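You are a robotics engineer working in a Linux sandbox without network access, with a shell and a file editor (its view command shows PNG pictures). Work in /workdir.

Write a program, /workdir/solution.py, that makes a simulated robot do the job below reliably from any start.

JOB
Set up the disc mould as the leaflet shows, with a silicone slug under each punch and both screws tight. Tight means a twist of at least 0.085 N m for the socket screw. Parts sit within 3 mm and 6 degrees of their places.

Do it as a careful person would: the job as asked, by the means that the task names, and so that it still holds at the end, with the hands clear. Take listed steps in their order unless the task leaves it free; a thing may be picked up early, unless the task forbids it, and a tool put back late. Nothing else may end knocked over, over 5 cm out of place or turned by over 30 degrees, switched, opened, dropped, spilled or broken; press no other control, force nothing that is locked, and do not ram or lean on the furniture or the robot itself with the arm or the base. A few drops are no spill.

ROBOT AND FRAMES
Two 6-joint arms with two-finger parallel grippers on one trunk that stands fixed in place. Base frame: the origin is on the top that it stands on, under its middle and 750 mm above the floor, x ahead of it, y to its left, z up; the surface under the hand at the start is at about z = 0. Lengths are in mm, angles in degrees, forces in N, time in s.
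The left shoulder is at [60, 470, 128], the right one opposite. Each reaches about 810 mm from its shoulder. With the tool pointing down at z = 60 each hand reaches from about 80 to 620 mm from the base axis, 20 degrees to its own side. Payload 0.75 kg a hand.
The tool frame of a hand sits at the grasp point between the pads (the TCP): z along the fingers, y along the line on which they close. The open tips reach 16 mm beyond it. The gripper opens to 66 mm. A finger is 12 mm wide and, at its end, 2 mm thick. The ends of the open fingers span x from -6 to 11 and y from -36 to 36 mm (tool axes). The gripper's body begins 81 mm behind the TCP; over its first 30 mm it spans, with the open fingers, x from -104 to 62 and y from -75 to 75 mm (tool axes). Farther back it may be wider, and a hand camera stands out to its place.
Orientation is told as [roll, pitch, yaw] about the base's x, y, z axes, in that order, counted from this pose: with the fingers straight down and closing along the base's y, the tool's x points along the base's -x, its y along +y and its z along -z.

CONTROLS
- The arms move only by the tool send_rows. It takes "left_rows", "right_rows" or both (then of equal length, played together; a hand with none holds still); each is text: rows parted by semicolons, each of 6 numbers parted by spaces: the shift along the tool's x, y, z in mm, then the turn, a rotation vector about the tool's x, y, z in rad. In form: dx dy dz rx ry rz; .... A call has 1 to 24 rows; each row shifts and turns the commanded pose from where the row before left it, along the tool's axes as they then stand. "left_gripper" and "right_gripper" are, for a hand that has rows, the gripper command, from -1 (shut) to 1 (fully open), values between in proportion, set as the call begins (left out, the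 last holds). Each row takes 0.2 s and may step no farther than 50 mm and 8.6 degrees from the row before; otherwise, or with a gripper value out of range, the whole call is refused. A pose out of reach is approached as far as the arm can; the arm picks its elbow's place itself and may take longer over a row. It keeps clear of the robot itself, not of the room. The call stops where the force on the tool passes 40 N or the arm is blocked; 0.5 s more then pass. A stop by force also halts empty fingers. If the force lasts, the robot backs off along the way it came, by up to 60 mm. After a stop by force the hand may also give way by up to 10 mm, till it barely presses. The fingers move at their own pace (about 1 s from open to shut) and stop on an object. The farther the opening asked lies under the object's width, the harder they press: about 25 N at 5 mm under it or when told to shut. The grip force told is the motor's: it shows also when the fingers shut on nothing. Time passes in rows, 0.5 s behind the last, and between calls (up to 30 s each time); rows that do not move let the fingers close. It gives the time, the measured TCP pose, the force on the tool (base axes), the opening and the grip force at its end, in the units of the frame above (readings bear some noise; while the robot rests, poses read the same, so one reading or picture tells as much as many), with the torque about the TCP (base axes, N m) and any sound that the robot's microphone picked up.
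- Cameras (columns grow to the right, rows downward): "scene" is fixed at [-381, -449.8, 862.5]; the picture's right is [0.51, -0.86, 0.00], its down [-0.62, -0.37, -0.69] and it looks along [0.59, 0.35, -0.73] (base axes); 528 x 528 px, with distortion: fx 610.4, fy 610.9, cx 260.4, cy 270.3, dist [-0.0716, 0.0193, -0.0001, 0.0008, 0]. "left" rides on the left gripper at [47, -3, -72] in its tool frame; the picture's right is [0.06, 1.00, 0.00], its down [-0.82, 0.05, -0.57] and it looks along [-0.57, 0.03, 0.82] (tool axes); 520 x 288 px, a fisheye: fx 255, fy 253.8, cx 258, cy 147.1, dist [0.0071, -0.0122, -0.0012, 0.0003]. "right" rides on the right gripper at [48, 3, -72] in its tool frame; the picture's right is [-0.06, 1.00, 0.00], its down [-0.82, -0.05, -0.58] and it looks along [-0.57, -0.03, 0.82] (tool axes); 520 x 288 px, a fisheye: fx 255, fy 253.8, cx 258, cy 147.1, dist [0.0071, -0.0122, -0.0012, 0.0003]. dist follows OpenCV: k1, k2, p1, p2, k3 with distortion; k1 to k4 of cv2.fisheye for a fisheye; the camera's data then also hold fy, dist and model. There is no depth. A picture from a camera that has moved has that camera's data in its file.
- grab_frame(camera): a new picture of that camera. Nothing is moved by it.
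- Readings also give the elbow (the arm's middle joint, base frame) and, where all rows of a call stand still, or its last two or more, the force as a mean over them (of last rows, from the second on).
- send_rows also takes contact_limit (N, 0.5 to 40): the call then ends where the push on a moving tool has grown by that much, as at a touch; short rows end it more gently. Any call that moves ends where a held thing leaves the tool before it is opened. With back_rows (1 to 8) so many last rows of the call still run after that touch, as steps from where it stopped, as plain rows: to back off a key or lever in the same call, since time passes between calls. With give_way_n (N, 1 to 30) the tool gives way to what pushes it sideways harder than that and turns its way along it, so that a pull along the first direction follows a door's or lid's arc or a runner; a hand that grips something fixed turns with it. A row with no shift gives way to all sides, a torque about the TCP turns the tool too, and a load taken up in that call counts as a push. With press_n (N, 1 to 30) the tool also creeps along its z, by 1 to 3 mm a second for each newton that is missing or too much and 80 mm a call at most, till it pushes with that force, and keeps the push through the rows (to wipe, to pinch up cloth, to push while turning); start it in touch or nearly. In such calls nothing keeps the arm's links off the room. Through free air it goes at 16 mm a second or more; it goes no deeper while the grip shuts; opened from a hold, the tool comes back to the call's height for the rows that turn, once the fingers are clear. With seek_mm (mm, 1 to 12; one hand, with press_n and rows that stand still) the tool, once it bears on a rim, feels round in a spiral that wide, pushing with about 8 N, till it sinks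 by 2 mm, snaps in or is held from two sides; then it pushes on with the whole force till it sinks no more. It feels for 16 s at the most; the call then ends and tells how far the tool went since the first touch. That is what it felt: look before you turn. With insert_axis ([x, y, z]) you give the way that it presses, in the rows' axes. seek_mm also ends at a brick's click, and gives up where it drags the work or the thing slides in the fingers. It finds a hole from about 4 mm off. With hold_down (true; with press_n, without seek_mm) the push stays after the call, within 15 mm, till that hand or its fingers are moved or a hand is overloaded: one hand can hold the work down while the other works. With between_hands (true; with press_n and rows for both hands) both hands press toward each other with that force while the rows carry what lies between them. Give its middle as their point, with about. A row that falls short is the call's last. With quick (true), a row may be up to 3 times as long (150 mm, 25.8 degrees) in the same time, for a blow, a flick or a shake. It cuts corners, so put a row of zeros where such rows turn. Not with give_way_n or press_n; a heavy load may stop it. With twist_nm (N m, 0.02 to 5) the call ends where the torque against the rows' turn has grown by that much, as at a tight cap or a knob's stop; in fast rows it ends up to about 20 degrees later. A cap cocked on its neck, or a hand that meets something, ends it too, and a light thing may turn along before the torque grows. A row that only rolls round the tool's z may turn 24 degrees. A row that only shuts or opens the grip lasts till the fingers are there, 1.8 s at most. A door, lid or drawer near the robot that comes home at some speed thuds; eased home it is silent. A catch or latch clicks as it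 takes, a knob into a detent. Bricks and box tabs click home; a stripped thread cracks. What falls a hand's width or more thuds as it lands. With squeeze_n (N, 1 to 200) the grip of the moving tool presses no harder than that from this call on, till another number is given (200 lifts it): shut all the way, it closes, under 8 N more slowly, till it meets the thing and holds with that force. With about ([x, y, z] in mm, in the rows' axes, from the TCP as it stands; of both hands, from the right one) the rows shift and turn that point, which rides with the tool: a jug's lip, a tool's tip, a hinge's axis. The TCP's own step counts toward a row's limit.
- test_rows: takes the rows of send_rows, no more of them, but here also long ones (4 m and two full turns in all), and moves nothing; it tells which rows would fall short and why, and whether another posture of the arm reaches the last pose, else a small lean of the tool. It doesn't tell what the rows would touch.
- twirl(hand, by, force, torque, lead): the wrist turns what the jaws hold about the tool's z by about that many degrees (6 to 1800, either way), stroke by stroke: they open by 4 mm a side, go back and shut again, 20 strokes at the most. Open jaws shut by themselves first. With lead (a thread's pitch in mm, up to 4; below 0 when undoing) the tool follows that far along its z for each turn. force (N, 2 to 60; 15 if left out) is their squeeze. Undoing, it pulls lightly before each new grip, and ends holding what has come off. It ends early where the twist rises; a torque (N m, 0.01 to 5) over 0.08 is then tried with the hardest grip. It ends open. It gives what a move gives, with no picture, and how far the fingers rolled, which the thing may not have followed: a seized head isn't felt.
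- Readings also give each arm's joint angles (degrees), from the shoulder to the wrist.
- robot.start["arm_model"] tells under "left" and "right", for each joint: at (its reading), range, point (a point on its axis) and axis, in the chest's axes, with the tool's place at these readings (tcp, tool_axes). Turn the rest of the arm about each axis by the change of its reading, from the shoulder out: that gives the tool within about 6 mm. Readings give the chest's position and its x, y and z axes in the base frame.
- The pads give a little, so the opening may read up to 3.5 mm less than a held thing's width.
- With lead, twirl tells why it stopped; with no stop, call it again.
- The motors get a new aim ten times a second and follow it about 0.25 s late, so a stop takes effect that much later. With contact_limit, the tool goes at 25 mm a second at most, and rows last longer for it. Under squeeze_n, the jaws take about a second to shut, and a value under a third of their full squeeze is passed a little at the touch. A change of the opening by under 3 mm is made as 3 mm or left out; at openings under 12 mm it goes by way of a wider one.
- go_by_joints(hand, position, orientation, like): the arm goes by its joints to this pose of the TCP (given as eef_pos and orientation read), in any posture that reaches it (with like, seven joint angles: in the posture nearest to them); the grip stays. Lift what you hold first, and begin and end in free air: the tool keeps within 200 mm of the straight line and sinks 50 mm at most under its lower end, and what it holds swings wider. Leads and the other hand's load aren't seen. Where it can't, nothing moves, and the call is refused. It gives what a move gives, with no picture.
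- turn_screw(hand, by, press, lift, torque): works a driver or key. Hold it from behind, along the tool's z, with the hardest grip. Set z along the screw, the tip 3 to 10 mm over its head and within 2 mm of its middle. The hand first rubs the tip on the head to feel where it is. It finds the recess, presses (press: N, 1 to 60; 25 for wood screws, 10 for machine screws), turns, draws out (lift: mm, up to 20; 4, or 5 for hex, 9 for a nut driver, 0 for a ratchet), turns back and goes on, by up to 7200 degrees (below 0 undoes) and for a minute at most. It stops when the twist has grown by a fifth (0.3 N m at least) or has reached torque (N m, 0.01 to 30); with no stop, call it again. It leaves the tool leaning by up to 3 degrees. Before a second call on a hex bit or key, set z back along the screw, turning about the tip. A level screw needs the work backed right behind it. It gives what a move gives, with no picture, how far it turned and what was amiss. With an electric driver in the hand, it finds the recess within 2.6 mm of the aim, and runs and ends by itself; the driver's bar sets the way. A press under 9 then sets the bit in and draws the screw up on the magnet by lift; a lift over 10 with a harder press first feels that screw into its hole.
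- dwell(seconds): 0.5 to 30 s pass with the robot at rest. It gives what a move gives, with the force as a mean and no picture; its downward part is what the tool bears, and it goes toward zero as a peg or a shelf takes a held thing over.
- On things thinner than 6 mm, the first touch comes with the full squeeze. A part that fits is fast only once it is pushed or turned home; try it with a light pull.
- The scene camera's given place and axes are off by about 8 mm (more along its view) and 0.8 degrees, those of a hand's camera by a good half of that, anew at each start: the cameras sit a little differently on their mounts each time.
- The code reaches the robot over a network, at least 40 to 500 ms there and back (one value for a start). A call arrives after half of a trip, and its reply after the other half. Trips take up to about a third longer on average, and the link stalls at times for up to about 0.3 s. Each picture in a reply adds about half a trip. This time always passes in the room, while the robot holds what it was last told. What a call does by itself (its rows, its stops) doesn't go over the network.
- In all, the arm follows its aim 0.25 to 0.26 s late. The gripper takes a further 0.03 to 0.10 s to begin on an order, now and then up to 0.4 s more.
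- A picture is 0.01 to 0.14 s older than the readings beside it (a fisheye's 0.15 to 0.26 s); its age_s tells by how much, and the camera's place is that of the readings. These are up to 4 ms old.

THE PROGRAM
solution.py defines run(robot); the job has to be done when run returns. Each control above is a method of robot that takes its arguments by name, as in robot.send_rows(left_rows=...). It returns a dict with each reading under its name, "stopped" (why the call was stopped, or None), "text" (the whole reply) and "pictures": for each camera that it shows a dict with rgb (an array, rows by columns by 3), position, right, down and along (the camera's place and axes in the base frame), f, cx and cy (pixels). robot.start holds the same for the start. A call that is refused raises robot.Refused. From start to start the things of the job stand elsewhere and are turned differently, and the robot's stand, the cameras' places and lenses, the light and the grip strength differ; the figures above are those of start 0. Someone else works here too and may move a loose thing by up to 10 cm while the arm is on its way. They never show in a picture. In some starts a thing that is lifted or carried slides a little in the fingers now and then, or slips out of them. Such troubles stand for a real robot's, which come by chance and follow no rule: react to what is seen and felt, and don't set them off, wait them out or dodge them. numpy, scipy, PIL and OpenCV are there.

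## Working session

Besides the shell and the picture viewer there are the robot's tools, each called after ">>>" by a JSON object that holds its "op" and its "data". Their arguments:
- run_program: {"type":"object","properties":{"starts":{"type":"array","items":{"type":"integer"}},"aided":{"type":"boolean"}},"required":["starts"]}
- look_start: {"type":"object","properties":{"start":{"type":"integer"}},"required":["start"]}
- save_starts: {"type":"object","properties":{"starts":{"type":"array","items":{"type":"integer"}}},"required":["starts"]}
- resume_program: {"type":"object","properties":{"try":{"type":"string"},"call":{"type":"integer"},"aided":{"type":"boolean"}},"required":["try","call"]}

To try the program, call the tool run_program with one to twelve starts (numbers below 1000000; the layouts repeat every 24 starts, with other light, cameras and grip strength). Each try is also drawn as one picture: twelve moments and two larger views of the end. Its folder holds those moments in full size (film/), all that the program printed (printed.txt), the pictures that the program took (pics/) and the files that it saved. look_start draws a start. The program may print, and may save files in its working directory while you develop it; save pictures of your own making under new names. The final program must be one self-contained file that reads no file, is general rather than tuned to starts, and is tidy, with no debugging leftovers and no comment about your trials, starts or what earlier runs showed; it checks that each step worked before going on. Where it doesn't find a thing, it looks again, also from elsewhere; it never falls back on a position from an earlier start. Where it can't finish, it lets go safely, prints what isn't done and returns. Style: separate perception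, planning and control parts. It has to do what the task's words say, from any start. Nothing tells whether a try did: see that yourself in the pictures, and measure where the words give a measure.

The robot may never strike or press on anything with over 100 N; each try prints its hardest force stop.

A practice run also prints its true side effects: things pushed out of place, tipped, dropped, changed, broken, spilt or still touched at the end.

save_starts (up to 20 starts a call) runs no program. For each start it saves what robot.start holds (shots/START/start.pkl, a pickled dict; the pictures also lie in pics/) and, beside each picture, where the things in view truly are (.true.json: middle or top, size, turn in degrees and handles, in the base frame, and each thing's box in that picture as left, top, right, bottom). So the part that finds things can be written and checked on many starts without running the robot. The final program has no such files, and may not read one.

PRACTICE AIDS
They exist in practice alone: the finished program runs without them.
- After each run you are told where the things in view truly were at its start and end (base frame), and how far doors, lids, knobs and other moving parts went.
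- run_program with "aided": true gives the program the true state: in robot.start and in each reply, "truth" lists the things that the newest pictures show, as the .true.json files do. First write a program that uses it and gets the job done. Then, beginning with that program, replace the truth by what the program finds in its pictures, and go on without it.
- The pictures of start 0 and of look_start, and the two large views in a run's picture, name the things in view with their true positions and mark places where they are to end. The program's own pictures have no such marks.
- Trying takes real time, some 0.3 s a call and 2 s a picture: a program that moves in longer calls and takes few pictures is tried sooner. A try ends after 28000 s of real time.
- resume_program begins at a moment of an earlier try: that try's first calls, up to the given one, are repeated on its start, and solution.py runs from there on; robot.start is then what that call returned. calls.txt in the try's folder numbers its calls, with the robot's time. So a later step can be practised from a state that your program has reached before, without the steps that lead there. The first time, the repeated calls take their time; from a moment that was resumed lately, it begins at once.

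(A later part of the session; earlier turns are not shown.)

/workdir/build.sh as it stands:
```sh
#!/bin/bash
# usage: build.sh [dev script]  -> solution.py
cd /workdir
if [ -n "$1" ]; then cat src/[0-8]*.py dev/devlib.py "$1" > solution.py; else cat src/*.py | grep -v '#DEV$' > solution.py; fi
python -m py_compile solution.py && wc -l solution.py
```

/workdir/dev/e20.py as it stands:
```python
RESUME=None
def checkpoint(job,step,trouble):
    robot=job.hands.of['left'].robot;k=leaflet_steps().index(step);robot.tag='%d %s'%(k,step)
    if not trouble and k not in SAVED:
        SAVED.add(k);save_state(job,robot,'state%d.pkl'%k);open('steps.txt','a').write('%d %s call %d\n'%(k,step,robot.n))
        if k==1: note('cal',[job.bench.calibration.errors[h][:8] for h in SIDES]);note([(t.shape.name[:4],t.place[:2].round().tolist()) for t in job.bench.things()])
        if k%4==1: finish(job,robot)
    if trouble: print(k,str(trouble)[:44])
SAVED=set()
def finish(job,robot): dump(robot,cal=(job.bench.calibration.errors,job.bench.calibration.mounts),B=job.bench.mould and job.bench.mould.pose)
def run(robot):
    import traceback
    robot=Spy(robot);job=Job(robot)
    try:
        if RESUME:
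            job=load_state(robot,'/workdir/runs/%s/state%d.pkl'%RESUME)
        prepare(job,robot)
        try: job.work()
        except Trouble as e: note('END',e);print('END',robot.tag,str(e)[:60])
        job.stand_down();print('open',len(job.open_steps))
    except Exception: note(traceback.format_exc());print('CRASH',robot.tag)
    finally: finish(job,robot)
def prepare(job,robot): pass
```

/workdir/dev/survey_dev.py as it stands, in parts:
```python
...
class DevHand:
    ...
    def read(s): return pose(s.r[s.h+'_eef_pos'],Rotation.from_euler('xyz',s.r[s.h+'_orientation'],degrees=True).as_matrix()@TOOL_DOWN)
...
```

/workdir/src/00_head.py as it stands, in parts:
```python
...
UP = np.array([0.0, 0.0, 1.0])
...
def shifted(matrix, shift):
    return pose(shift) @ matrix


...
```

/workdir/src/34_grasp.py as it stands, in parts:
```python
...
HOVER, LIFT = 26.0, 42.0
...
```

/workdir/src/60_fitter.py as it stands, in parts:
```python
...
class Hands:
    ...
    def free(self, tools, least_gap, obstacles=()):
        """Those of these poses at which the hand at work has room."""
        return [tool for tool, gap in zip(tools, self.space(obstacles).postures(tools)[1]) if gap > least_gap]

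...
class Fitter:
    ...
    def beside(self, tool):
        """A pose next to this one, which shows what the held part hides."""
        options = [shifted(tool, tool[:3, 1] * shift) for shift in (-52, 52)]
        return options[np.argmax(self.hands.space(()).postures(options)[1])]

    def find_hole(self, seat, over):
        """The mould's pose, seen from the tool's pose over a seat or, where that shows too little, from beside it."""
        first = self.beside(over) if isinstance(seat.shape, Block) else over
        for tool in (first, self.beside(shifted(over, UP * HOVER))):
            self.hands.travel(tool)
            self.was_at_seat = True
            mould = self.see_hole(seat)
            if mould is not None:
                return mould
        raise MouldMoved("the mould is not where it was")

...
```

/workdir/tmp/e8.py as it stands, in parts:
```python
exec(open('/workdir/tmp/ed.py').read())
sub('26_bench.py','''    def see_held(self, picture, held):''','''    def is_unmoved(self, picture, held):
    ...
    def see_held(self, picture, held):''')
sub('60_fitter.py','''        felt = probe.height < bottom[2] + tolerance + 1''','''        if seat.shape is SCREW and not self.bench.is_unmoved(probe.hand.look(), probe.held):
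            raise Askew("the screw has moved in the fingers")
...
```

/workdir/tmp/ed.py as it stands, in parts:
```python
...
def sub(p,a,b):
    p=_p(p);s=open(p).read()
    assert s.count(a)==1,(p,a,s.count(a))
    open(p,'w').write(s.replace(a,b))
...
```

```bash
cd /workdir && python - <<'E'
exec(open('/workdir/tmp/ed.py').read())
sub('60_fitter.py',"for tool in (first, self.beside(shifted(over, UP * HOVER))):","for tool in (first, *self.hands.free([self.beside(shifted(over, UP * HOVER))], 5)):")
E
cat src/00_head.py; sed -n 1,150p src/10_shapes.py
```

```text
"""Sets up the disc mould: inserts, retainer plate, screws, slugs, punches, pillars, press plate, thermometer.

Parts of the file:
  shapes      what the parts and the robot measure
  perception  shapes fitted to the pictures of the hand cameras, and the arms calibrated from them
  planning    kinematics, clearances, choice of grasps and paths
  control     moves, grips and insertions
  job         the leaflet's steps, each one checked

Lengths are in mm. Poses are 4 x 4 matrices; a_b is the pose of frame b in frame a.
"""
import copy
import itertools
from collections import Counter, defaultdict
from dataclasses import dataclass, field, replace

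import cv2
import numpy as np
from numpy.linalg import inv, norm
from scipy.spatial.transform import Rotation

UP = np.array([0.0, 0.0, 1.0])
TOOL_DOWN = np.diag([-1.0, 1.0, -1.0])


class Trouble(Exception):
    """A step did not work."""


class Absent(Trouble):
    """A part is not where it was thought to be."""


class Askew(Trouble):
    """A part cannot be set in as it is held."""


class NoSlug(Askew):
    """A punch has sunk too deep."""


class Cornered(Trouble):
    """No grasp gets at a part."""


class MouldMoved(Trouble):
    """The mould is not where it was seen before."""


# A computation that a poor picture upsets is dealt with like any other trouble.
TROUBLES = (Trouble, ValueError, cv2.error)


def first_of(option):
    return option[0]


def pose(position=(0, 0, 0), rotation=None):
    matrix = np.eye(4)
    matrix[:3, 3] = position
    if rotation is not None:
        matrix[:3, :3] = rotation
    return matrix


def turn(rotvec):
    return cv2.Rodrigues(np.array(rotvec, float))[0]


def rotvec_of(rotation):
    return Rotation.from_matrix(rotation).as_rotvec()


def flat_pose(x, y, yaw=0.0, z=0.0):
    """An upright pose; yaw in degrees."""
    return pose((x, y, z), turn(UP * np.radians(yaw)))


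def yaw_of(matrix):
    return np.degrees(np.arctan2(matrix[1, 0], matrix[0, 0]))


def tilt_of(matrix):
    return np.degrees(np.arccos(np.clip(matrix[2, 2], -1, 1)))


def wrap(degrees, period=360.0):
    return (degrees + period / 2) % period - period / 2


def step_pose(step):
    """The pose of a shift and a rotation vector."""
    return pose(step[:3], turn(step[3:6]))


def step_of(matrix):
    return np.r_[matrix[:3, 3], rotvec_of(matrix[:3, :3])]


def pose_gap(a, b):
    """Shift and turn, in their parent's axes, that take pose b to pose a."""
    return np.r_[a[:3, 3] - b[:3, 3], rotvec_of(a[:3, :3] @ b[:3, :3].T)]


def shifted(matrix, shift):
    return pose(shift) @ matrix


def carry(matrix, points):
    return np.asarray(points, float) @ matrix[:3, :3].T + matrix[:3, 3]


# ======================================================================================================
# Shapes
# ======================================================================================================

def ring(x, y, z, radius, count):
    """Points and tangents of a level circle."""
    angle = (np.arange(count) + 0.5) * 2 * np.pi / count
    cos, sin, one = np.cos(angle), np.sin(angle), np.ones(count)
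    return np.c_[x + radius * cos, y + radius * sin, z * one], np.c_[-sin, cos, 0 * one]


def line(start, end, count):
    """Points and tangents of a straight edge."""
    start, span = np.array(start, float), np.subtract(end, start, dtype=float)
    share = (np.arange(count) + 0.5) / count
    return start + share[:, None] * span, np.tile(span / norm(span), (count, 1))


def join(curves):
    return np.vstack([c[0] for c in curves]), np.vstack([c[1] for c in curves])


def sight_span(start, end, low, high):
    """The shares of sight lines, from start to end, between which one coordinate lies within low..high."""
    run = np.where(np.abs(end - start) < 1e-9, 1e-9, end - start)
    a, b = (low - start) / run, (high - start) / run
    return np.minimum(a, b), np.maximum(a, b)


@dataclass(frozen=True)
class Round:
    """A turned part, standing on z = 0: cylinders (radius, from z, to z), and the radius of a bore in its top.

    Its rests are the tilts at which it may lie once it has fallen over.
    """
    name: str
    colour: str
    steps: tuple
    bore: float = 0.0
    rests: tuple = ()

    @property
    def height(self):
        return self.steps[-1][2]

    @property
    def radius(self):
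        return max(step[0] for step in self.steps)

    def top_edges(self):
        radii = [r for r in (self.steps[-1][0], self.bore) if r]
        return join([ring(0, 0, self.height, r, 24) for r in radii])

    def edges(self, eye):
        """The edges that an eye at this place of the part's frame can see."""
        curves = [ring(0, 0, self.height, self.bore, 36)] if self.bore else []
        bearing, distance = np.arctan2(eye[1], eye[0]), norm(eye[:2])
        for radius, low, high in self.steps:
            count = int(np.clip(4 * radius, 20, 48))
            curves += [ring(0, 0, low, radius, count), ring(0, 0, high, radius, count)]
            if distance > 1.3 * radius:
                for angle in bearing + np.arccos(radius / distance) * np.array([-1, 1]):
                    x, y = radius * np.cos(angle), radius * np.sin(angle)
                    curves.append(line((x, y, low), (x, y, high), int(np.clip((high - low) / 2.5, 2, 30))))
        points, tangents = join(curves)
        seen = ~self.hides(points, eye, -0.05)
        return points[seen], tangents[seen]

    def hides(self, points, eye, swell):
        hidden = np.zeros(len(points), bool)
        run = (eye - points)[:, :2]
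        nearest = -(points[:, :2] * run).sum(1) / ((run ** 2).sum(1) + 1e-9)
        for radius, low, high in self.steps:
            first, last = sight_span(points[:, 2], eye[2], low - swell, high + swell)
            first, last = np.maximum(first, 0), np.minimum(last, 1)
            share = np.clip(nearest, first, np.maximum(first, last))
            hidden |= (first < last) & (norm(points[:, :2] + share[:, None] * run, axis=1) < radius + swell)
        return hidden

    def face(self):
        """Points of the top face."""
        outer = self.steps[-1][0]
        radii = [(outer + self.bore) / 2] if self.bore else [0.3 * outer, 0.65 * outer]
        return join([ring(0, 0, self.height, r, 16) for r in radii])[0]

    def surround(self, margin):
        """Points of the ground around it."""
        return ring(0, 0, 0, self.radius + margin, 24)[0]

    def skin(self):
        """Points all over it."""
        return np.vstack([ring(0, 0, z, r, 8)[0] for r, low, high in self.steps
                          for z in np.linspace(low, high, int((high - low) / 15) + 2)])

    def distance(self, points):
        out, z = norm(points[:, :2], axis=1), points[:, 2]
        return np.min([np.hypot(np.maximum(out - r, 0), np.maximum(np.maximum(low - z, z - high), 0))
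                       for r, low, high in self.steps], axis=0)


@dataclass(frozen=True)
class Block:
    """A flat part, lying on z = 0 about its middle, with holes (x, y, radius) in its top.

    Its lower edges count only if it is aloft, since shadows blur them on a ground.
    """
    name: str
    colour: str
    length: float
    width: float
    height: float
    holes: tuple = ()
    aloft: bool = False
    rests = ()

    def corners(self, z, margin=0.0):
        x, y = self.length / 2 + margin, self.width / 2 + margin
        return np.array([(x, y, z), (-x, y, z), (-x, -y, z), (x, -y, z)])

    def rim(self, z, spacing, margin=0.0):
        corners = self.corners(z, margin)
        return [line(a, b, int(norm(b - a) / spacing) + 1) for a, b in zip(corners, np.roll(corners, -1, 0))]

    def top_edges(self):
        return join(self.rim(self.height, 8) + [ring(x, y, self.height, r, 16) for x, y, r in self.holes if r > 5])

    def edges(self, eye):
        lower = [(points, tangents) for points, tangents in (self.rim(0, 3.5) if self.aloft else ())
                 if np.cross(eye - points[0], tangents[0])[2] > 0]
        return join(self.rim(self.height, 3.5) + lower
                    + [ring(x, y, self.height, r, int(np.clip(3.5 * r, 12, 40))) for x, y, r in self.holes])

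    def hides(self, points, eye, swell):
        half = np.array([self.length, self.width, self.height]) / 2
        middle = UP * half
        first, last = sight_span(points, eye, middle - half - swell, middle + half + swell)
        return np.maximum(first.max(1), 0) < np.minimum(last.min(1), 1)

    def face(self):
        x, y = np.meshgrid(np.linspace(-0.46, 0.46, 13) * self.length, np.linspace(-0.38, 0.38, 4) * self.width)
        points = np.c_[x.ravel(), y.ravel(), np.full(x.size, self.height)]
        for x, y, radius in self.holes:
            points = points[norm(points[:, :2] - (x, y), axis=1) > radius + 2]
        return points

    def surround(self, margin):
        return join(self.rim(0, 15, margin))[0]
```

```bash
cd /workdir && cat src/20_picture.py src/22_calib.py src/24_find.py src/30_kin.py | cut -c1-170
```

```text
# ======================================================================================================
# Perception: pictures, and shapes fitted to their edges
# ======================================================================================================

class Picture:
    """A picture of a hand camera, with the arm's joints and the fingers' opening at that moment."""

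    def __init__(self, data, side, joints, opening):
        self.side, self.joints, self.opening = side, joints, opening
        self.focal = np.array([data["f"], data["fy"]])
        self.centre = np.array([data["cx"], data["cy"]])
        self.distortion = np.asarray(data["dist"], float)
        self.rgb = cv2.GaussianBlur(np.asarray(data["rgb"], np.float32), (0, 0), 0.7)
        rows, columns = self.rgb.shape[:2]
        self.lens = np.zeros((rows, columns), np.uint8)
        cv2.circle(self.lens, (columns // 2, rows // 2), columns // 2 - 4, 1, -1)
        self.lens[:3] = self.lens[-3:] = 0
        self.clear = self.lens

    def bend(self, angle):
        k, square = self.distortion, angle ** 2
        return 1 + square * (k[0] + square * (k[1] + square * (k[2] + square * k[3])))

    def project(self, points):
        out = np.hypot(points[..., 0], points[..., 1]) + 1e-9
        angle = np.minimum(np.arctan2(out, points[..., 2]), 1.6)
        return self.centre + self.focal * points[..., :2] * (angle * self.bend(angle) / out)[..., None]

    def rays(self, pixels):
        flat = (pixels - self.centre) / self.focal
        bent = norm(flat, axis=-1, keepdims=True) + 1e-9
        angle = bent
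        for _ in range(5):
            angle = bent / self.bend(angle)
        return np.concatenate([flat / bent * np.sin(angle), np.cos(angle)], axis=-1)

    def mask_fingers(self, tool_camera):
        covered = np.zeros_like(self.lens)
        rows, columns = covered.shape
        for outline, edge in zip(Fingers(self.opening).outlines(), (-40, columns + 40)):
            pixels = self.project(carry(inv(tool_camera), outline))
            knuckle = pixels[0, 1] - 14
            pixels = np.r_[pixels, [(edge, rows + 100), (edge, knuckle), (pixels[0, 0], knuckle)]]
            cv2.fillPoly(covered, [np.round(pixels).astype(np.int32)], 1)
        self.clear = self.lens * (cv2.dilate(covered, np.ones((5, 5))) == 0)

    def shows(self, pixels):
        column, row = np.round(pixels[..., 0]).astype(int), np.round(pixels[..., 1]).astype(int)
        rows, columns = self.clear.shape
        return self.clear[np.clip(row, 0, rows - 1), np.clip(column, 0, columns - 1)] > 0

    def sample(self, pixels, image=None):
        """Values at pixels, which come as rows of points."""
        pixels = np.asarray(pixels, np.float32)
        return cv2.remap(self.rgb if image is None else image, pixels[..., 0], pixels[..., 1], cv2.INTER_CUBIC,
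                         borderMode=cv2.BORDER_REPLICATE)

    def edges_across(self, pixels, normals, reach, keep=3):
        """Offsets along the normals, and strengths (0 to 1), of the strongest edges near each pixel."""
        offsets = np.arange(-np.ceil(reach) - 1, np.ceil(reach) + 1.01, 0.5)
        tangents = normals[:, ::-1] * (1, -1)
        profile = np.mean([self.sample((pixels + side * tangents)[:, None] + offsets[:, None] * normals[:, None])
                           for side in (-1, 0, 1)], axis=0)
        slope = norm(profile[:, 2:] - profile[:, :-2], axis=2)
        before, here, after = slope[:, :-2], slope[:, 1:-1], slope[:, 2:]
        peaks = np.where((here > before) & (here >= after), here, 0)
        within = np.clip(0.5 * (before - after) / np.minimum(before - 2 * here + after, -1e-6), -0.5, 0.5)
        best = np.argsort(-peaks, axis=1)[:, :keep]
        strength = np.take_along_axis(peaks, best, 1) ** 2
        return offsets[2:-2][best] + 0.5 * np.take_along_axis(within, best, 1), strength / (strength + 7.0 ** 2)


@dataclass
class Fit:
    """A part's pose, how well its edges match and what share of them is seen.

    The information is that of a small step in the part's own frame.
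    """
    pose: np.ndarray
    score: float = 0.0
    seen: float = 0.0
    information: np.ndarray = field(default_factory=lambda: np.zeros((6, 6)))
    points: int = 0

    @property
    def support(self):
        """How many more edge points match than would by chance."""
        return self.points * (self.score - 0.45)


def spread(shift, degrees):
    """The covariance of a small step, from standard deviations."""
    return np.diag(np.r_[np.broadcast_to(shift, 3), np.radians(np.broadcast_to(degrees, 3))] ** 2)


def adjoint(a_b):
    """Maps a small step in frame b to the same motion as a step in frame a."""
    rotation = a_b[:3, :3]
    return np.block([[rotation, np.cross(a_b[:3, 3], rotation.T).T], [np.zeros((3, 3)), rotation]])


def spread_in(a_b, covariance):
    """A covariance given in frame b, seen in frame a."""
    return adjoint(a_b) @ covariance @ adjoint(a_b).T


def pixels_and_normals(picture, camera_part, points, tangents):
    pixels = picture.project(carry(camera_part, points))
    along = picture.project(carry(camera_part, points + 0.1 * tangents)) - pixels
    return pixels, along[:, ::-1] * (1, -1) / (norm(along, axis=1, keepdims=True) + 1e-12)


def visible_edges(picture, shape, camera_part, blockers):
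    """The shape's edge points that the picture shows, their pixels and normals, and their share of all its edges."""
    points, tangents = shape.edges(inv(camera_part)[:3, 3])
    pixels, normals = pixels_and_normals(picture, camera_part, points, tangents)
    seen = picture.shows(pixels) & ~hidden_by(blockers, carry(camera_part, points), np.zeros(3))
    return points[seen], pixels[seen], normals[seen], seen.sum() / max(len(seen), 1)


COARSE = (7.0, 5.0, 3.5, 2.2, 1.4, 1.0, 0.8)
FINE = (3.0, 2.0, 1.3, 0.9, 0.8)


@dataclass
class View:
    """A picture with its camera's pose in some frame. Blockers are things in the camera's frame that hide edges."""
    picture: Picture
    camera: np.ndarray
    blockers: list


class Edges:
    """The edges that a view shows within about a width, in pixels, of those of a shape at a pose."""

    NUDGES = np.array([0.01] * 3 + [1e-4] * 3)

    def __init__(self, view, shape, at, width):
        self.picture, self.frame, self.width = view.picture, inv(view.camera), width
        edges = visible_edges(self.picture, shape, self.frame @ at, view.blockers)
        self.points, self.pixels, self.normals, self.seen = edges
        self.usable = len(self.points) >= 10
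        if self.usable:
            self.offsets, self.strength = self.picture.edges_across(self.pixels, self.normals, max(3.0, 2 * width))
            self.slopes = np.stack([self.slide(at @ step_pose(step)) for step in np.diag(self.NUDGES)], 1) / self.NUDGES

    def slide(self, at):
        return ((self.picture.project(carry(self.frame @ at, self.points)) - self.pixels) * self.normals).sum(1)

    def pull(self, at):
        """The information and the pull that these edges have on a step from this pose."""
        misses = self.offsets - self.slide(at)[:, None]
        weights = self.strength * np.exp(-0.5 * (misses / self.width) ** 2)
        weights /= (weights.sum(1, keepdims=True) + 0.15) * (1.5 * self.width) ** 2
        return self.slopes.T @ (self.slopes * weights.sum(1)[:, None]), self.slopes.T @ (weights * misses).sum(1)

    def matches(self, at):
        return (self.strength * np.exp(-0.5 * (self.offsets - self.slide(at)[:, None]) ** 2)).max(1)


def fit_views(views, shape, guess, covariance, widths=FINE, start=None):
    """Moves a shape from its guessed pose until its edges lie on those of the views, searching ever more narrowly.

    The covariance tells how far the guess may be off.
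    """
    current, prior = guess if start is None else start, inv(covariance)
    for width in widths:
        found = [edges for edges in (Edges(view, shape, current, width) for view in views) if edges.usable]
        if not found:
            return Fit(current)
        for _ in range(3):
            information, pull = map(sum, zip(*(edges.pull(current) for edges in found)))
            pull = pull - prior @ step_of(inv(guess) @ current)
            current = current @ step_pose(np.linalg.solve(information + prior, pull))
    matches = np.hstack([edges.matches(current) for edges in found])
    return Fit(current, matches.mean(), sum(edges.seen for edges in found), information, len(matches))


def fit_shape(picture, shape, guess, covariance, widths=FINE, blockers=(), start=None):
    """A fit to one picture, in its camera's frame."""
    return fit_views([View(picture, pose(), blockers)], shape, guess, covariance, widths, start)


def fit_around(picture, shape, guess, covariance, offsets, widths=FINE, blockers=()):
    """The best fit among those that start from these offsets of the guess, given in the part's frame."""
    fits = [fit_shape(picture, shape, guess, covariance, widths, blockers, guess @ offset) for offset in offsets]
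    return max(fits, key=lambda fit: fit.score * min(fit.seen, 0.5))


def star(radius, count=6):
    """No shift, and shifts of this length in all level directions."""
    return [pose()] + [pose(shift) for shift in ring(0, 0, 0, radius, count)[0]]


def fit_resting(picture, camera, thing, covariance, offsets, widths, blockers, shape=None):
    """Fits a thing of the base frame. Covariance and offsets are given in level axes at its middle."""
    level = inv(thing.pose) @ pose(thing.middle)
    return fit_around(picture, shape or thing.shape, inv(camera) @ thing.pose, spread_in(level, covariance),
                      [level @ offset @ inv(level) for offset in offsets], widths, blockers)


# ======================================================================================================
# Perception: where the hands truly are
# ======================================================================================================

MOUNT_SPREAD = ((4.0, 3.5, 5.5), 0.45)
READING_SPREAD = spread(0.35, 0.12)


def fit_mount(pictures, tool_camera):
    """The camera's true pose on the gripper and its covariance, from the fingers in its pictures."""
    covariance, guess, fingers = spread(*MOUNT_SPREAD), inv(tool_camera), Fingers(pictures[0].opening)
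    blend = copy.copy(pictures[0])
    blend.rgb = np.mean([picture.rgb for picture in pictures], axis=0)
    starts = [pose(shift) for shift in itertools.product(range(-12, 13, 4), range(-10, 11, 4), (-10, 0, 10))]
    best = fit_around(blend, fingers, guess, covariance, starts, COARSE)
    if best.score < 0.5:
        raise Trouble("the hand camera does not show the fingers")
    fits = [fit_shape(picture, fingers, guess, covariance, start=best.pose) for picture in pictures]
    best = max(fits, key=lambda fit: fit.score)
    fits = [fit for fit in fits if fit.score > 0.9 * best.score]
    step = np.mean([step_of(inv(best.pose) @ fit.pose) for fit in fits], axis=0)
    return inv(best.pose @ step_pose(step)), inv(inv(covariance) + 2 * best.information)


@dataclass
class Sighting:
    """A flat part on the bench, as one picture shows it."""
    side: str
    joints: np.ndarray
    fit: Fit
    landmark: Thing


class Calibration:
    """Turns joint readings into true poses. It learns the arms' errors from flat parts seen from several places.

    Per arm it estimates six joint offsets, the sag of shoulder and elbow, and a small step of the camera's mount.
    """

    SIZE = 14

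    def __init__(self, arms):
        self.arms = arms
        self.errors = {side: np.zeros(self.SIZE) for side in arms}
        self.mounts, self.priors = {}, {}
        self.sightings = []

    def set_mount(self, side, tool_camera, covariance):
        self.mounts[side] = tool_camera
        prior = np.diag(np.r_[1.2, 0.8, 0.8, 3.0, 1.5, 2.0, 0.5, 0.5, np.ones(6)] ** 2)
        prior[8:, 8:] = covariance
        self.priors[side] = inv(prior)

    def mount(self, side):
        return step_pose(self.errors[side][8:]) @ self.mounts[side]

    def error_map(self, side, joints):
        """The joints' errors per unit of the first eight estimated values."""
        _, points, _ = self.arms[side].chain(joints)
        levers = [norm((points[4] - points[k])[:2]) / 300 - typical for k, typical in ((1, 1.3), (2, 0.9))]
        return np.c_[np.eye(6), np.eye(6)[:, 1:3] * levers]

    def offset(self, side, joints):
        return self.error_map(side, joints) @ self.errors[side][:8]

    def tool(self, side, joints):
        """The true pose of the tool at these joint readings."""
        return self.arms[side].tool(joints + self.offset(side, joints))

    def camera(self, picture):
        return self.tool(picture.side, picture.joints) @ self.mount(picture.side)

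    def joints(self, side, tool):
        """The joint readings at which the tool truly has this pose."""
        true = self.arms[side].joints(tool)
        return true - self.offset(side, true - self.offset(side, true))

    def add(self, picture, fit, landmark):
        self.sightings.append(Sighting(picture.side, picture.joints, fit, landmark))
        for _ in range(2):
            self.improve()

    def improve(self):
        """One Gauss-Newton step on the arms' errors and the landmarks' places."""
        landmarks = list({id(s.landmark): s.landmark for s in self.sightings}.values())
        first = {side: k * self.SIZE for k, side in enumerate(self.arms)}
        base = self.SIZE * len(self.arms)
        size = base + 3 * len(landmarks)
        normal, pull = 1e-6 * np.eye(size), np.zeros(size)
        for side, prior in self.priors.items():
            own = slice(first[side], first[side] + self.SIZE)
            normal[own, own] += prior
            pull[own] -= prior @ self.errors[side]
        for sighting in self.sightings:
            side, error_map = sighting.side, self.error_map(sighting.side, sighting.joints)
            true = sighting.joints + error_map @ self.errors[side][:8]
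            tool_part = self.mount(side) @ sighting.fit.pose
            seen = self.arms[side].tool(true) @ tool_part
            miss = step_of(inv(sighting.landmark.pose) @ seen)
            slopes = np.zeros((6, size))
            by_joints = np.kron(np.eye(2), seen[:3, :3].T) @ self.arms[side].jacobian(true, seen[:3, 3])
            slopes[:, first[side]:first[side] + self.SIZE] = np.c_[by_joints @ error_map, adjoint(inv(tool_part))]
            at = base + 3 * landmarks.index(sighting.landmark)
            slopes[(0, 1, 5), (at, at + 1, at + 2)] = -1
            fit_spread = inv(sighting.fit.information + inv(spread(50, 20)))
            weight = inv(fit_spread + spread_in(inv(tool_part), READING_SPREAD))
            weight /= 1 + miss @ weight @ miss / 60 * (len(self.sightings) > 6)
            normal += slopes.T @ weight @ slopes
            pull -= slopes.T @ weight @ miss
        step = np.linalg.solve(normal, pull)
        for side in self.arms:
            self.errors[side] += step[first[side]:first[side] + self.SIZE]
        for landmark, (x, y, yaw) in zip(landmarks, step[base:].reshape(-1, 3)):
            landmark.pose = landmark.pose @ flat_pose(x, y, np.degrees(yaw))


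# ======================================================================================================
# Perception: finding things anywhere in a picture
# ======================================================================================================

BENCH_LOW, BENCH_HIGH = np.array([-130.0, -560.0]), np.array([520.0, 560.0])


def tints(rgb):
    """Red against green, blue against green (both logarithmic), and green."""
    logs = np.log(np.maximum(rgb, 0) + 8)
    return logs[..., 0] - logs[..., 1], logs[..., 2] - logs[..., 1], rgb[..., 1]


def has_colour(rgb, colour):
    red, blue, green = tints(rgb)
    neutral = (np.abs(red) < 0.13) & (np.abs(blue) < 0.16)
    mat = (red < -0.09) & (blue < 0.1)
    return {"mat": mat,
            "mat or its sheen": mat | ((red < 0.03) & (np.abs(blue) < 0.16) & (green < 140)),
            "steel": neutral & (green > 45),
            "white": neutral & (green > 115),
            "red": red > 0.3,
            "blue": (red < -0.25) & (blue > 0.08),
            "brass": (red > -0.06) & ((blue < -0.25) | (green > 200)),
            "beige": (red > -0.06) & (red < 0.3) & (blue < 0.0) & (green > 70),
            "dark": neutral & (green < 60),
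            "black": (np.abs(red) < 0.25) & (np.abs(blue) < 0.3)}[colour]


class Overhead:
    """A picture redrawn as a map of one level over the bench. Rows run along x and columns along y."""

    def __init__(self, picture, camera, level, cell):
        reach = 1.7 * (camera[2, 3] - level)
        low, high = np.maximum(camera[:2, 3] - reach, BENCH_LOW), np.minimum(camera[:2, 3] + reach, BENCH_HIGH)
        x, y = np.meshgrid(*[np.arange(a, max(b, a + 20), cell) for a, b in zip(low, high)], indexing="ij")
        self.eye, self.cell, self.points = camera[:3, 3], cell, np.dstack([x, y, np.full(x.shape, level)])
        pixels = picture.project(carry(inv(camera), self.points))
        self.rgb = picture.sample(pixels)
        self.valid = picture.shows(pixels) & (norm(self.points[..., :2] - camera[:2, 3], axis=2) < reach)

    def edge_field(self, blur):
        """Edges as vectors of doubled angle and of length up to one, so that light and dark may be either way."""
        along_x, along_y = (cv2.Sobel(self.rgb, -1, *order, scale=0.125) for order in ((0, 1), (1, 0)))
        xx, xy, yy = ((a * b).sum(2) for a, b in ((along_x, along_x), (along_x, along_y), (along_y, along_y)))
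        weight = cv2.erode(self.valid.astype(np.float32), np.ones((3, 3))) / (xx + yy + 6.0 ** 2)
        return [cv2.GaussianBlur(part * weight, (0, 0), blur) for part in (xx - yy, 2 * xy)]

    def peaks(self, values, least, count):
        """The cells of the highest local maxima."""
        cells = np.argwhere((values > least) & (values == cv2.dilate(values, np.ones((7, 7)))))
        return sorted(map(tuple, cells), key=lambda cell: -values[cell])[:count]

    def matches(self, shape, count, blur=0.7):
        """The upright poses at which the edges of the shape's top match best."""
        field_parts, valid = self.edge_field(blur), self.valid.astype(np.float32)
        points, tangents = shape.top_edges()
        half = int(norm(points[:, :2], axis=1).max() / self.cell) + 2
        best, best_yaw = np.zeros(valid.shape, np.float32), np.zeros(valid.shape)
        for yaw in np.arange(0.0, 360.0 if shape is BOLSTER else 180.0, 4.0) if isinstance(shape, Block) else [0.0]:
            cells = np.round(carry(flat_pose(0, 0, yaw), points)[:, :2] / self.cell).astype(int) + half
            doubled = 2 * (np.arctan2(tangents[:, 1], tangents[:, 0]) + np.radians(yaw + 90))
            sums = []
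            for image, weights in zip([*field_parts, valid], (np.cos(doubled), np.sin(doubled), 1.0)):
                kernel = np.zeros((2 * half + 1, 2 * half + 1), np.float32)
                np.add.at(kernel, tuple(cells.T), weights)
                sums.append(cv2.filter2D(image, -1, kernel / len(points), borderType=cv2.BORDER_CONSTANT))
            score = (sums[0] + sums[1]) / np.maximum(sums[2], 0.7)
            best, best_yaw = np.maximum(best, score), np.where(score > best, yaw, best_yaw)
        return [flat_pose(*self.points[cell][:2], best_yaw[cell], self.points[cell][2] - shape.height)
                for cell in self.peaks(best, 0.22, count)]


def colour_share(picture, points, colour, blockers=()):
    """The share of these points, given in the camera's frame, that show a colour; None if too few are in sight."""
    pixels = picture.project(points)
    seen = picture.shows(pixels) & ~hidden_by(blockers, points, np.zeros(3))
    return has_colour(picture.sample(pixels[seen][None]), colour).mean() if seen.sum() > 5 else None


def has_its_colour(picture, shape, camera_part, blockers):
    return (colour_share(picture, carry(camera_part, shape.face()), shape.colour, blockers) or 0) > 0.5


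def axis_of(shape):
    return line(UP, UP * (shape.height - 1), 16)[0]


def is_not_mat(picture, shape, camera_part, blockers):
    """The test for a part that is seen from the side, where it has lights and shades."""
    mat = colour_share(picture, carry(camera_part, axis_of(shape)), "mat", blockers)
    return mat is not None and mat < 0.5


def looks_like(picture, shape, camera_part, blockers):
    """Whether a thing's top has its colour, with the mat around it."""
    around = colour_share(picture, carry(camera_part, shape.surround(9)), "mat or its sheen",
                          [*blockers, Thing(shape, camera_part)])
    return has_its_colour(picture, shape, camera_part, blockers) and (around is None or around > 0.5)


def find_loose(picture, camera, shape, others, rough=False):
    """Fits of all things of one shape that stand on the mat, the best first. Rough is for an uncalibrated arm."""
    flat = isinstance(shape, Block)
    cell = 2.5 if flat else float(np.clip((camera[2, 3] - shape.height) / 220, 0.7, 1.3))
    blockers, found = [other.seen_from(camera) for other in others], []
    for guess in Overhead(picture, camera, shape.height, cell).matches(shape, 5 if flat else 14):
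        taken = others + [Thing(shape, camera @ fit.pose) for fit in found]
        if any(thing.shape.distance(carry(inv(thing.pose), guess[None, :3, 3] + 5 * UP))[0] < 7 for thing in taken):
            continue
        guess = inv(camera) @ guess
        if not looks_like(picture, shape, guess, blockers):
            continue
        covariance = spread_in(inv(guess), spread(9, 3)) if rough else spread((3, 3, 1.5), (0.4, 0.4, 3))
        starts = [pose(), flat_pose(0, 0, 180)] if shape is BOLSTER else [pose()]
        fit = max((fit_around(picture, shape, guess @ start, covariance, star(4, 4) if rough else [pose()],
                              COARSE if flat else FINE, blockers) for start in starts), key=lambda fit: fit.score)
        if fit.score > (0.72 if flat else 0.58) and fit.seen > 0.5 and looks_like(picture, shape, fit.pose, blockers):
            found.append(fit)
    return sorted(found, key=lambda fit: -fit.score)


def paper_rim(picture, camera, others):
    """Points of the bench at which, going ahead, the mat gives way to paper."""
    view = Overhead(picture, camera, 0.0, 3.0)
    paper, mat = (has_colour(view.rgb, colour) & view.valid for colour in ("white", "mat"))
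    paper |= has_colour(view.rgb, "beige") & (view.rgb[..., 1] > 170) & view.valid
    rim = np.roll(paper, -1, 0) & paper & ~np.roll(paper, 1, 0) & (np.roll(mat, 2, 0) | np.roll(mat, 4, 0))
    points = view.points[rim & (view.points[..., 0] > 180)]
    return points[~hidden_by(others, points, view.eye, 9.0)]


def fit_leaflet(rim):
    """The leaflet on its stand, which leans back from the longest straight part of the rim; None if there is none."""
    best = (25, None, None)
    for yaw in np.arange(-50.0, 50.0, 1.5):
        points = carry(flat_pose(0, 0, -yaw), rim)
        bins = np.clip(points[:, 0] / 3, 0, 400).astype(int)
        counts = np.convolve(np.bincount(bins, minlength=4), np.ones(4), "same")
        if counts.max() > best[0]:
            best = (counts.max(), yaw, points[np.abs(points[:, 0] - 3 * counts.argmax()) < 8])
    _, yaw, points = best
    if yaw is None:
        return None
    first, last = np.percentile(points[:, 1], (1, 99))
    width = max(last - first, 2 * LEAFLET_WIDTH - (last - first)) + 30
    foot = flat_pose(0, 0, yaw) @ pose((np.median(points[:, 0]), (first + last) / 2, 0))
    return Thing(Block("leaflet", "white", 80.0, width, LEAFLET_HEIGHT),
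                 foot @ pose(rotation=turn((0, np.radians(LEAFLET_LEAN), 0))) @ pose((40, 0, 0)))


# ======================================================================================================
# Planning: kinematics
# ======================================================================================================

SIDES = ("left", "right")
WAIST, SHOULDER, _, _, PITCH, ROLL = np.eye(6)


class Arm:
    """Kinematics of one arm. Joints, in degrees: waist, shoulder, elbow, forearm roll, wrist pitch, wrist roll."""

    UPPER = np.array([59.55, 0.0, 300.0])
    FOREARM = 300.0
    HAND = 199.7
    LOW = np.array([-170.0, -100.0, 22.0, -100.0, 12.0, -171.0])
    HIGH = np.array([170.0, 66.0, 165.0, 100.0, 122.0, 171.0])

    def __init__(self, side):
        self.sign = 1 if side == "right" else -1
        self.shoulder = np.array([60.0, -470.0 * self.sign, 128.0])

    def chain(self, joints):
        """The joints' axes, a point on each, and the tool's pose."""
        s = self.sign
        local_axes = ((0, 0, s), (0, 1, 0), (0, 1, 0), (s, 0, 0), (0, 1, 0), (s, 0, 0))
        links = ((0, 0, 0), self.UPPER, (self.FOREARM, 0, 0), (0, 0, 0), (0, 0, 0), (self.HAND, 0, 0))
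        rotation, point, axes, points = np.eye(3), self.shoulder, [], []
        for angle, axis, link in zip(np.radians(joints - np.array([0, 0, 90, 0, 0, 0])), local_axes, links):
            axes.append(rotation @ axis)
            points.append(point)
            rotation = rotation @ turn(np.multiply(axis, angle))
            point = point + rotation @ link
        return np.array(axes), np.array(points), pose(point, rotation @ turn((0, np.pi / 2, 0)))

    def tool(self, joints):
        return self.chain(joints)[2]

    def jacobian(self, joints, point=None):
        """Shift of a point on the tool and turn of the tool, per degree of each joint."""
        axes, points, tool = self.chain(joints)
        point = tool[:3, 3] if point is None else point
        return np.radians(np.vstack([np.cross(axes, point - points).T, axes.T]))

    def joints(self, tool):
        """Joints for a tool pose, with the elbow up and the wrist bent down; stretched where out of reach."""
        wrist = tool[:3, 3] - self.HAND * tool[:3, 2] - self.shoulder
        azimuth = np.arctan2(wrist[1], wrist[0])
        upper, span = norm(self.UPPER), norm(wrist)
        at_shoulder = np.arccos(np.clip((upper ** 2 + span ** 2 - self.FOREARM ** 2) / (2 * upper * span), -1, 1))
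        at_elbow = np.arccos(np.clip((upper ** 2 + self.FOREARM ** 2 - span ** 2) / (2 * upper * self.FOREARM), -1, 1))
        crank = np.arctan2(self.UPPER[0], self.UPPER[2])
        shoulder = np.pi / 2 - np.arcsin(wrist[2] / span) - at_shoulder - crank
        elbow = np.pi - at_elbow + crank
        forearm = turn(UP * azimuth) @ turn((0, shoulder + elbow - np.pi / 2, 0))
        m = forearm.T @ tool[:3, :3] @ turn((0, -np.pi / 2, 0))
        wrist_joints = (self.sign * np.arctan2(m[1, 0], -m[2, 0]), np.arccos(np.clip(m[0, 0], -1, 1)),
                        self.sign * np.arctan2(m[0, 1], m[0, 2]))
        return np.degrees(np.r_[self.sign * azimuth, shoulder, elbow, wrist_joints])

    def margin(self, joints):
        """Degrees to the nearest joint limit."""
        return min((joints - self.LOW).min(), (self.HIGH - joints).min())

    def overhang(self, joints):
        """How far the top of the upper arm leans out behind the shoulder, away from the bench's middle."""
        return -self.UPPER[2] * np.sin(np.radians(joints[1])) * np.sin(np.radians(joints[0]))

    def between(self, start, end, pace=38.0):
        """Joints on the way from start to end, near enough to each other for one row each, slower at both ends."""
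        samples = [self.tool(start + (end - start) * share) for share in np.linspace(0, 1, 5)]
        gaps = np.array([pose_gap(a, b) for a, b in zip(samples, samples[1:])])
        count = int(4 * max(norm(gaps[:, :3], axis=1).max(), 290 * norm(gaps[:, 3:], axis=1).max()) / pace) + 1
        shares = np.r_[0.4, np.arange(1, count), count - 0.4, count] / count
        return [start + (end - start) * share for share in shares]


def tool_at(place, heading, lean=0.0):
    """The tool's pose with its camera facing this way, and its fingers leaning forward; in degrees."""
    return pose(place, turn(UP * np.radians(heading)) @ turn((0, -np.radians(lean), 0)) @ TOOL_DOWN)


def steering(slopes, shift, yaw=None):
    """The turns of waist, shoulder and one wrist joint that make a small shift; with the roll, also a small yaw."""
    axes, roll = ([0, 1, 2], []) if yaw is None else ([0, 1, 2, 5], [5])
    joints = max(([0, 1, wrist, *roll] for wrist in (3, 4)),
                 key=lambda chosen: abs(np.linalg.det(slopes[np.ix_(axes, chosen)])))
    turns = np.zeros(6)
    turns[joints] = np.linalg.solve(slopes[np.ix_(axes, joints)], np.r_[shift, 0, 0, yaw or 0][axes])
    return turns
```

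```bash
cd /workdir && ./build.sh dev/e20.py && timeout 500 python tmp/smoke.py 037_start54 260 2>&1 | tail -5; ./build.sh; awk 'length>120' solution.py; grep -nE "note\(|#DEV|checkpoint|open\(" solution.py; python -m pyflakes solution.py 2>&1 | head; cp solution.py tmp/final_b.py; rm -rf tmp/src_ctx11; cp -r src tmp/src_ctx11
```

```text
3122 solution.py
 224 == set in the screw at (-80.0, -13.0) 
 256 TROUBLE Askew the screw has given way in the fingers 
 256 == set in the screw at (-80.0, -13.0) recover
5 the screw has given way in the fingers
calls 261 63 s
3035 solution.py
python3.13: No module named pyflakes
```

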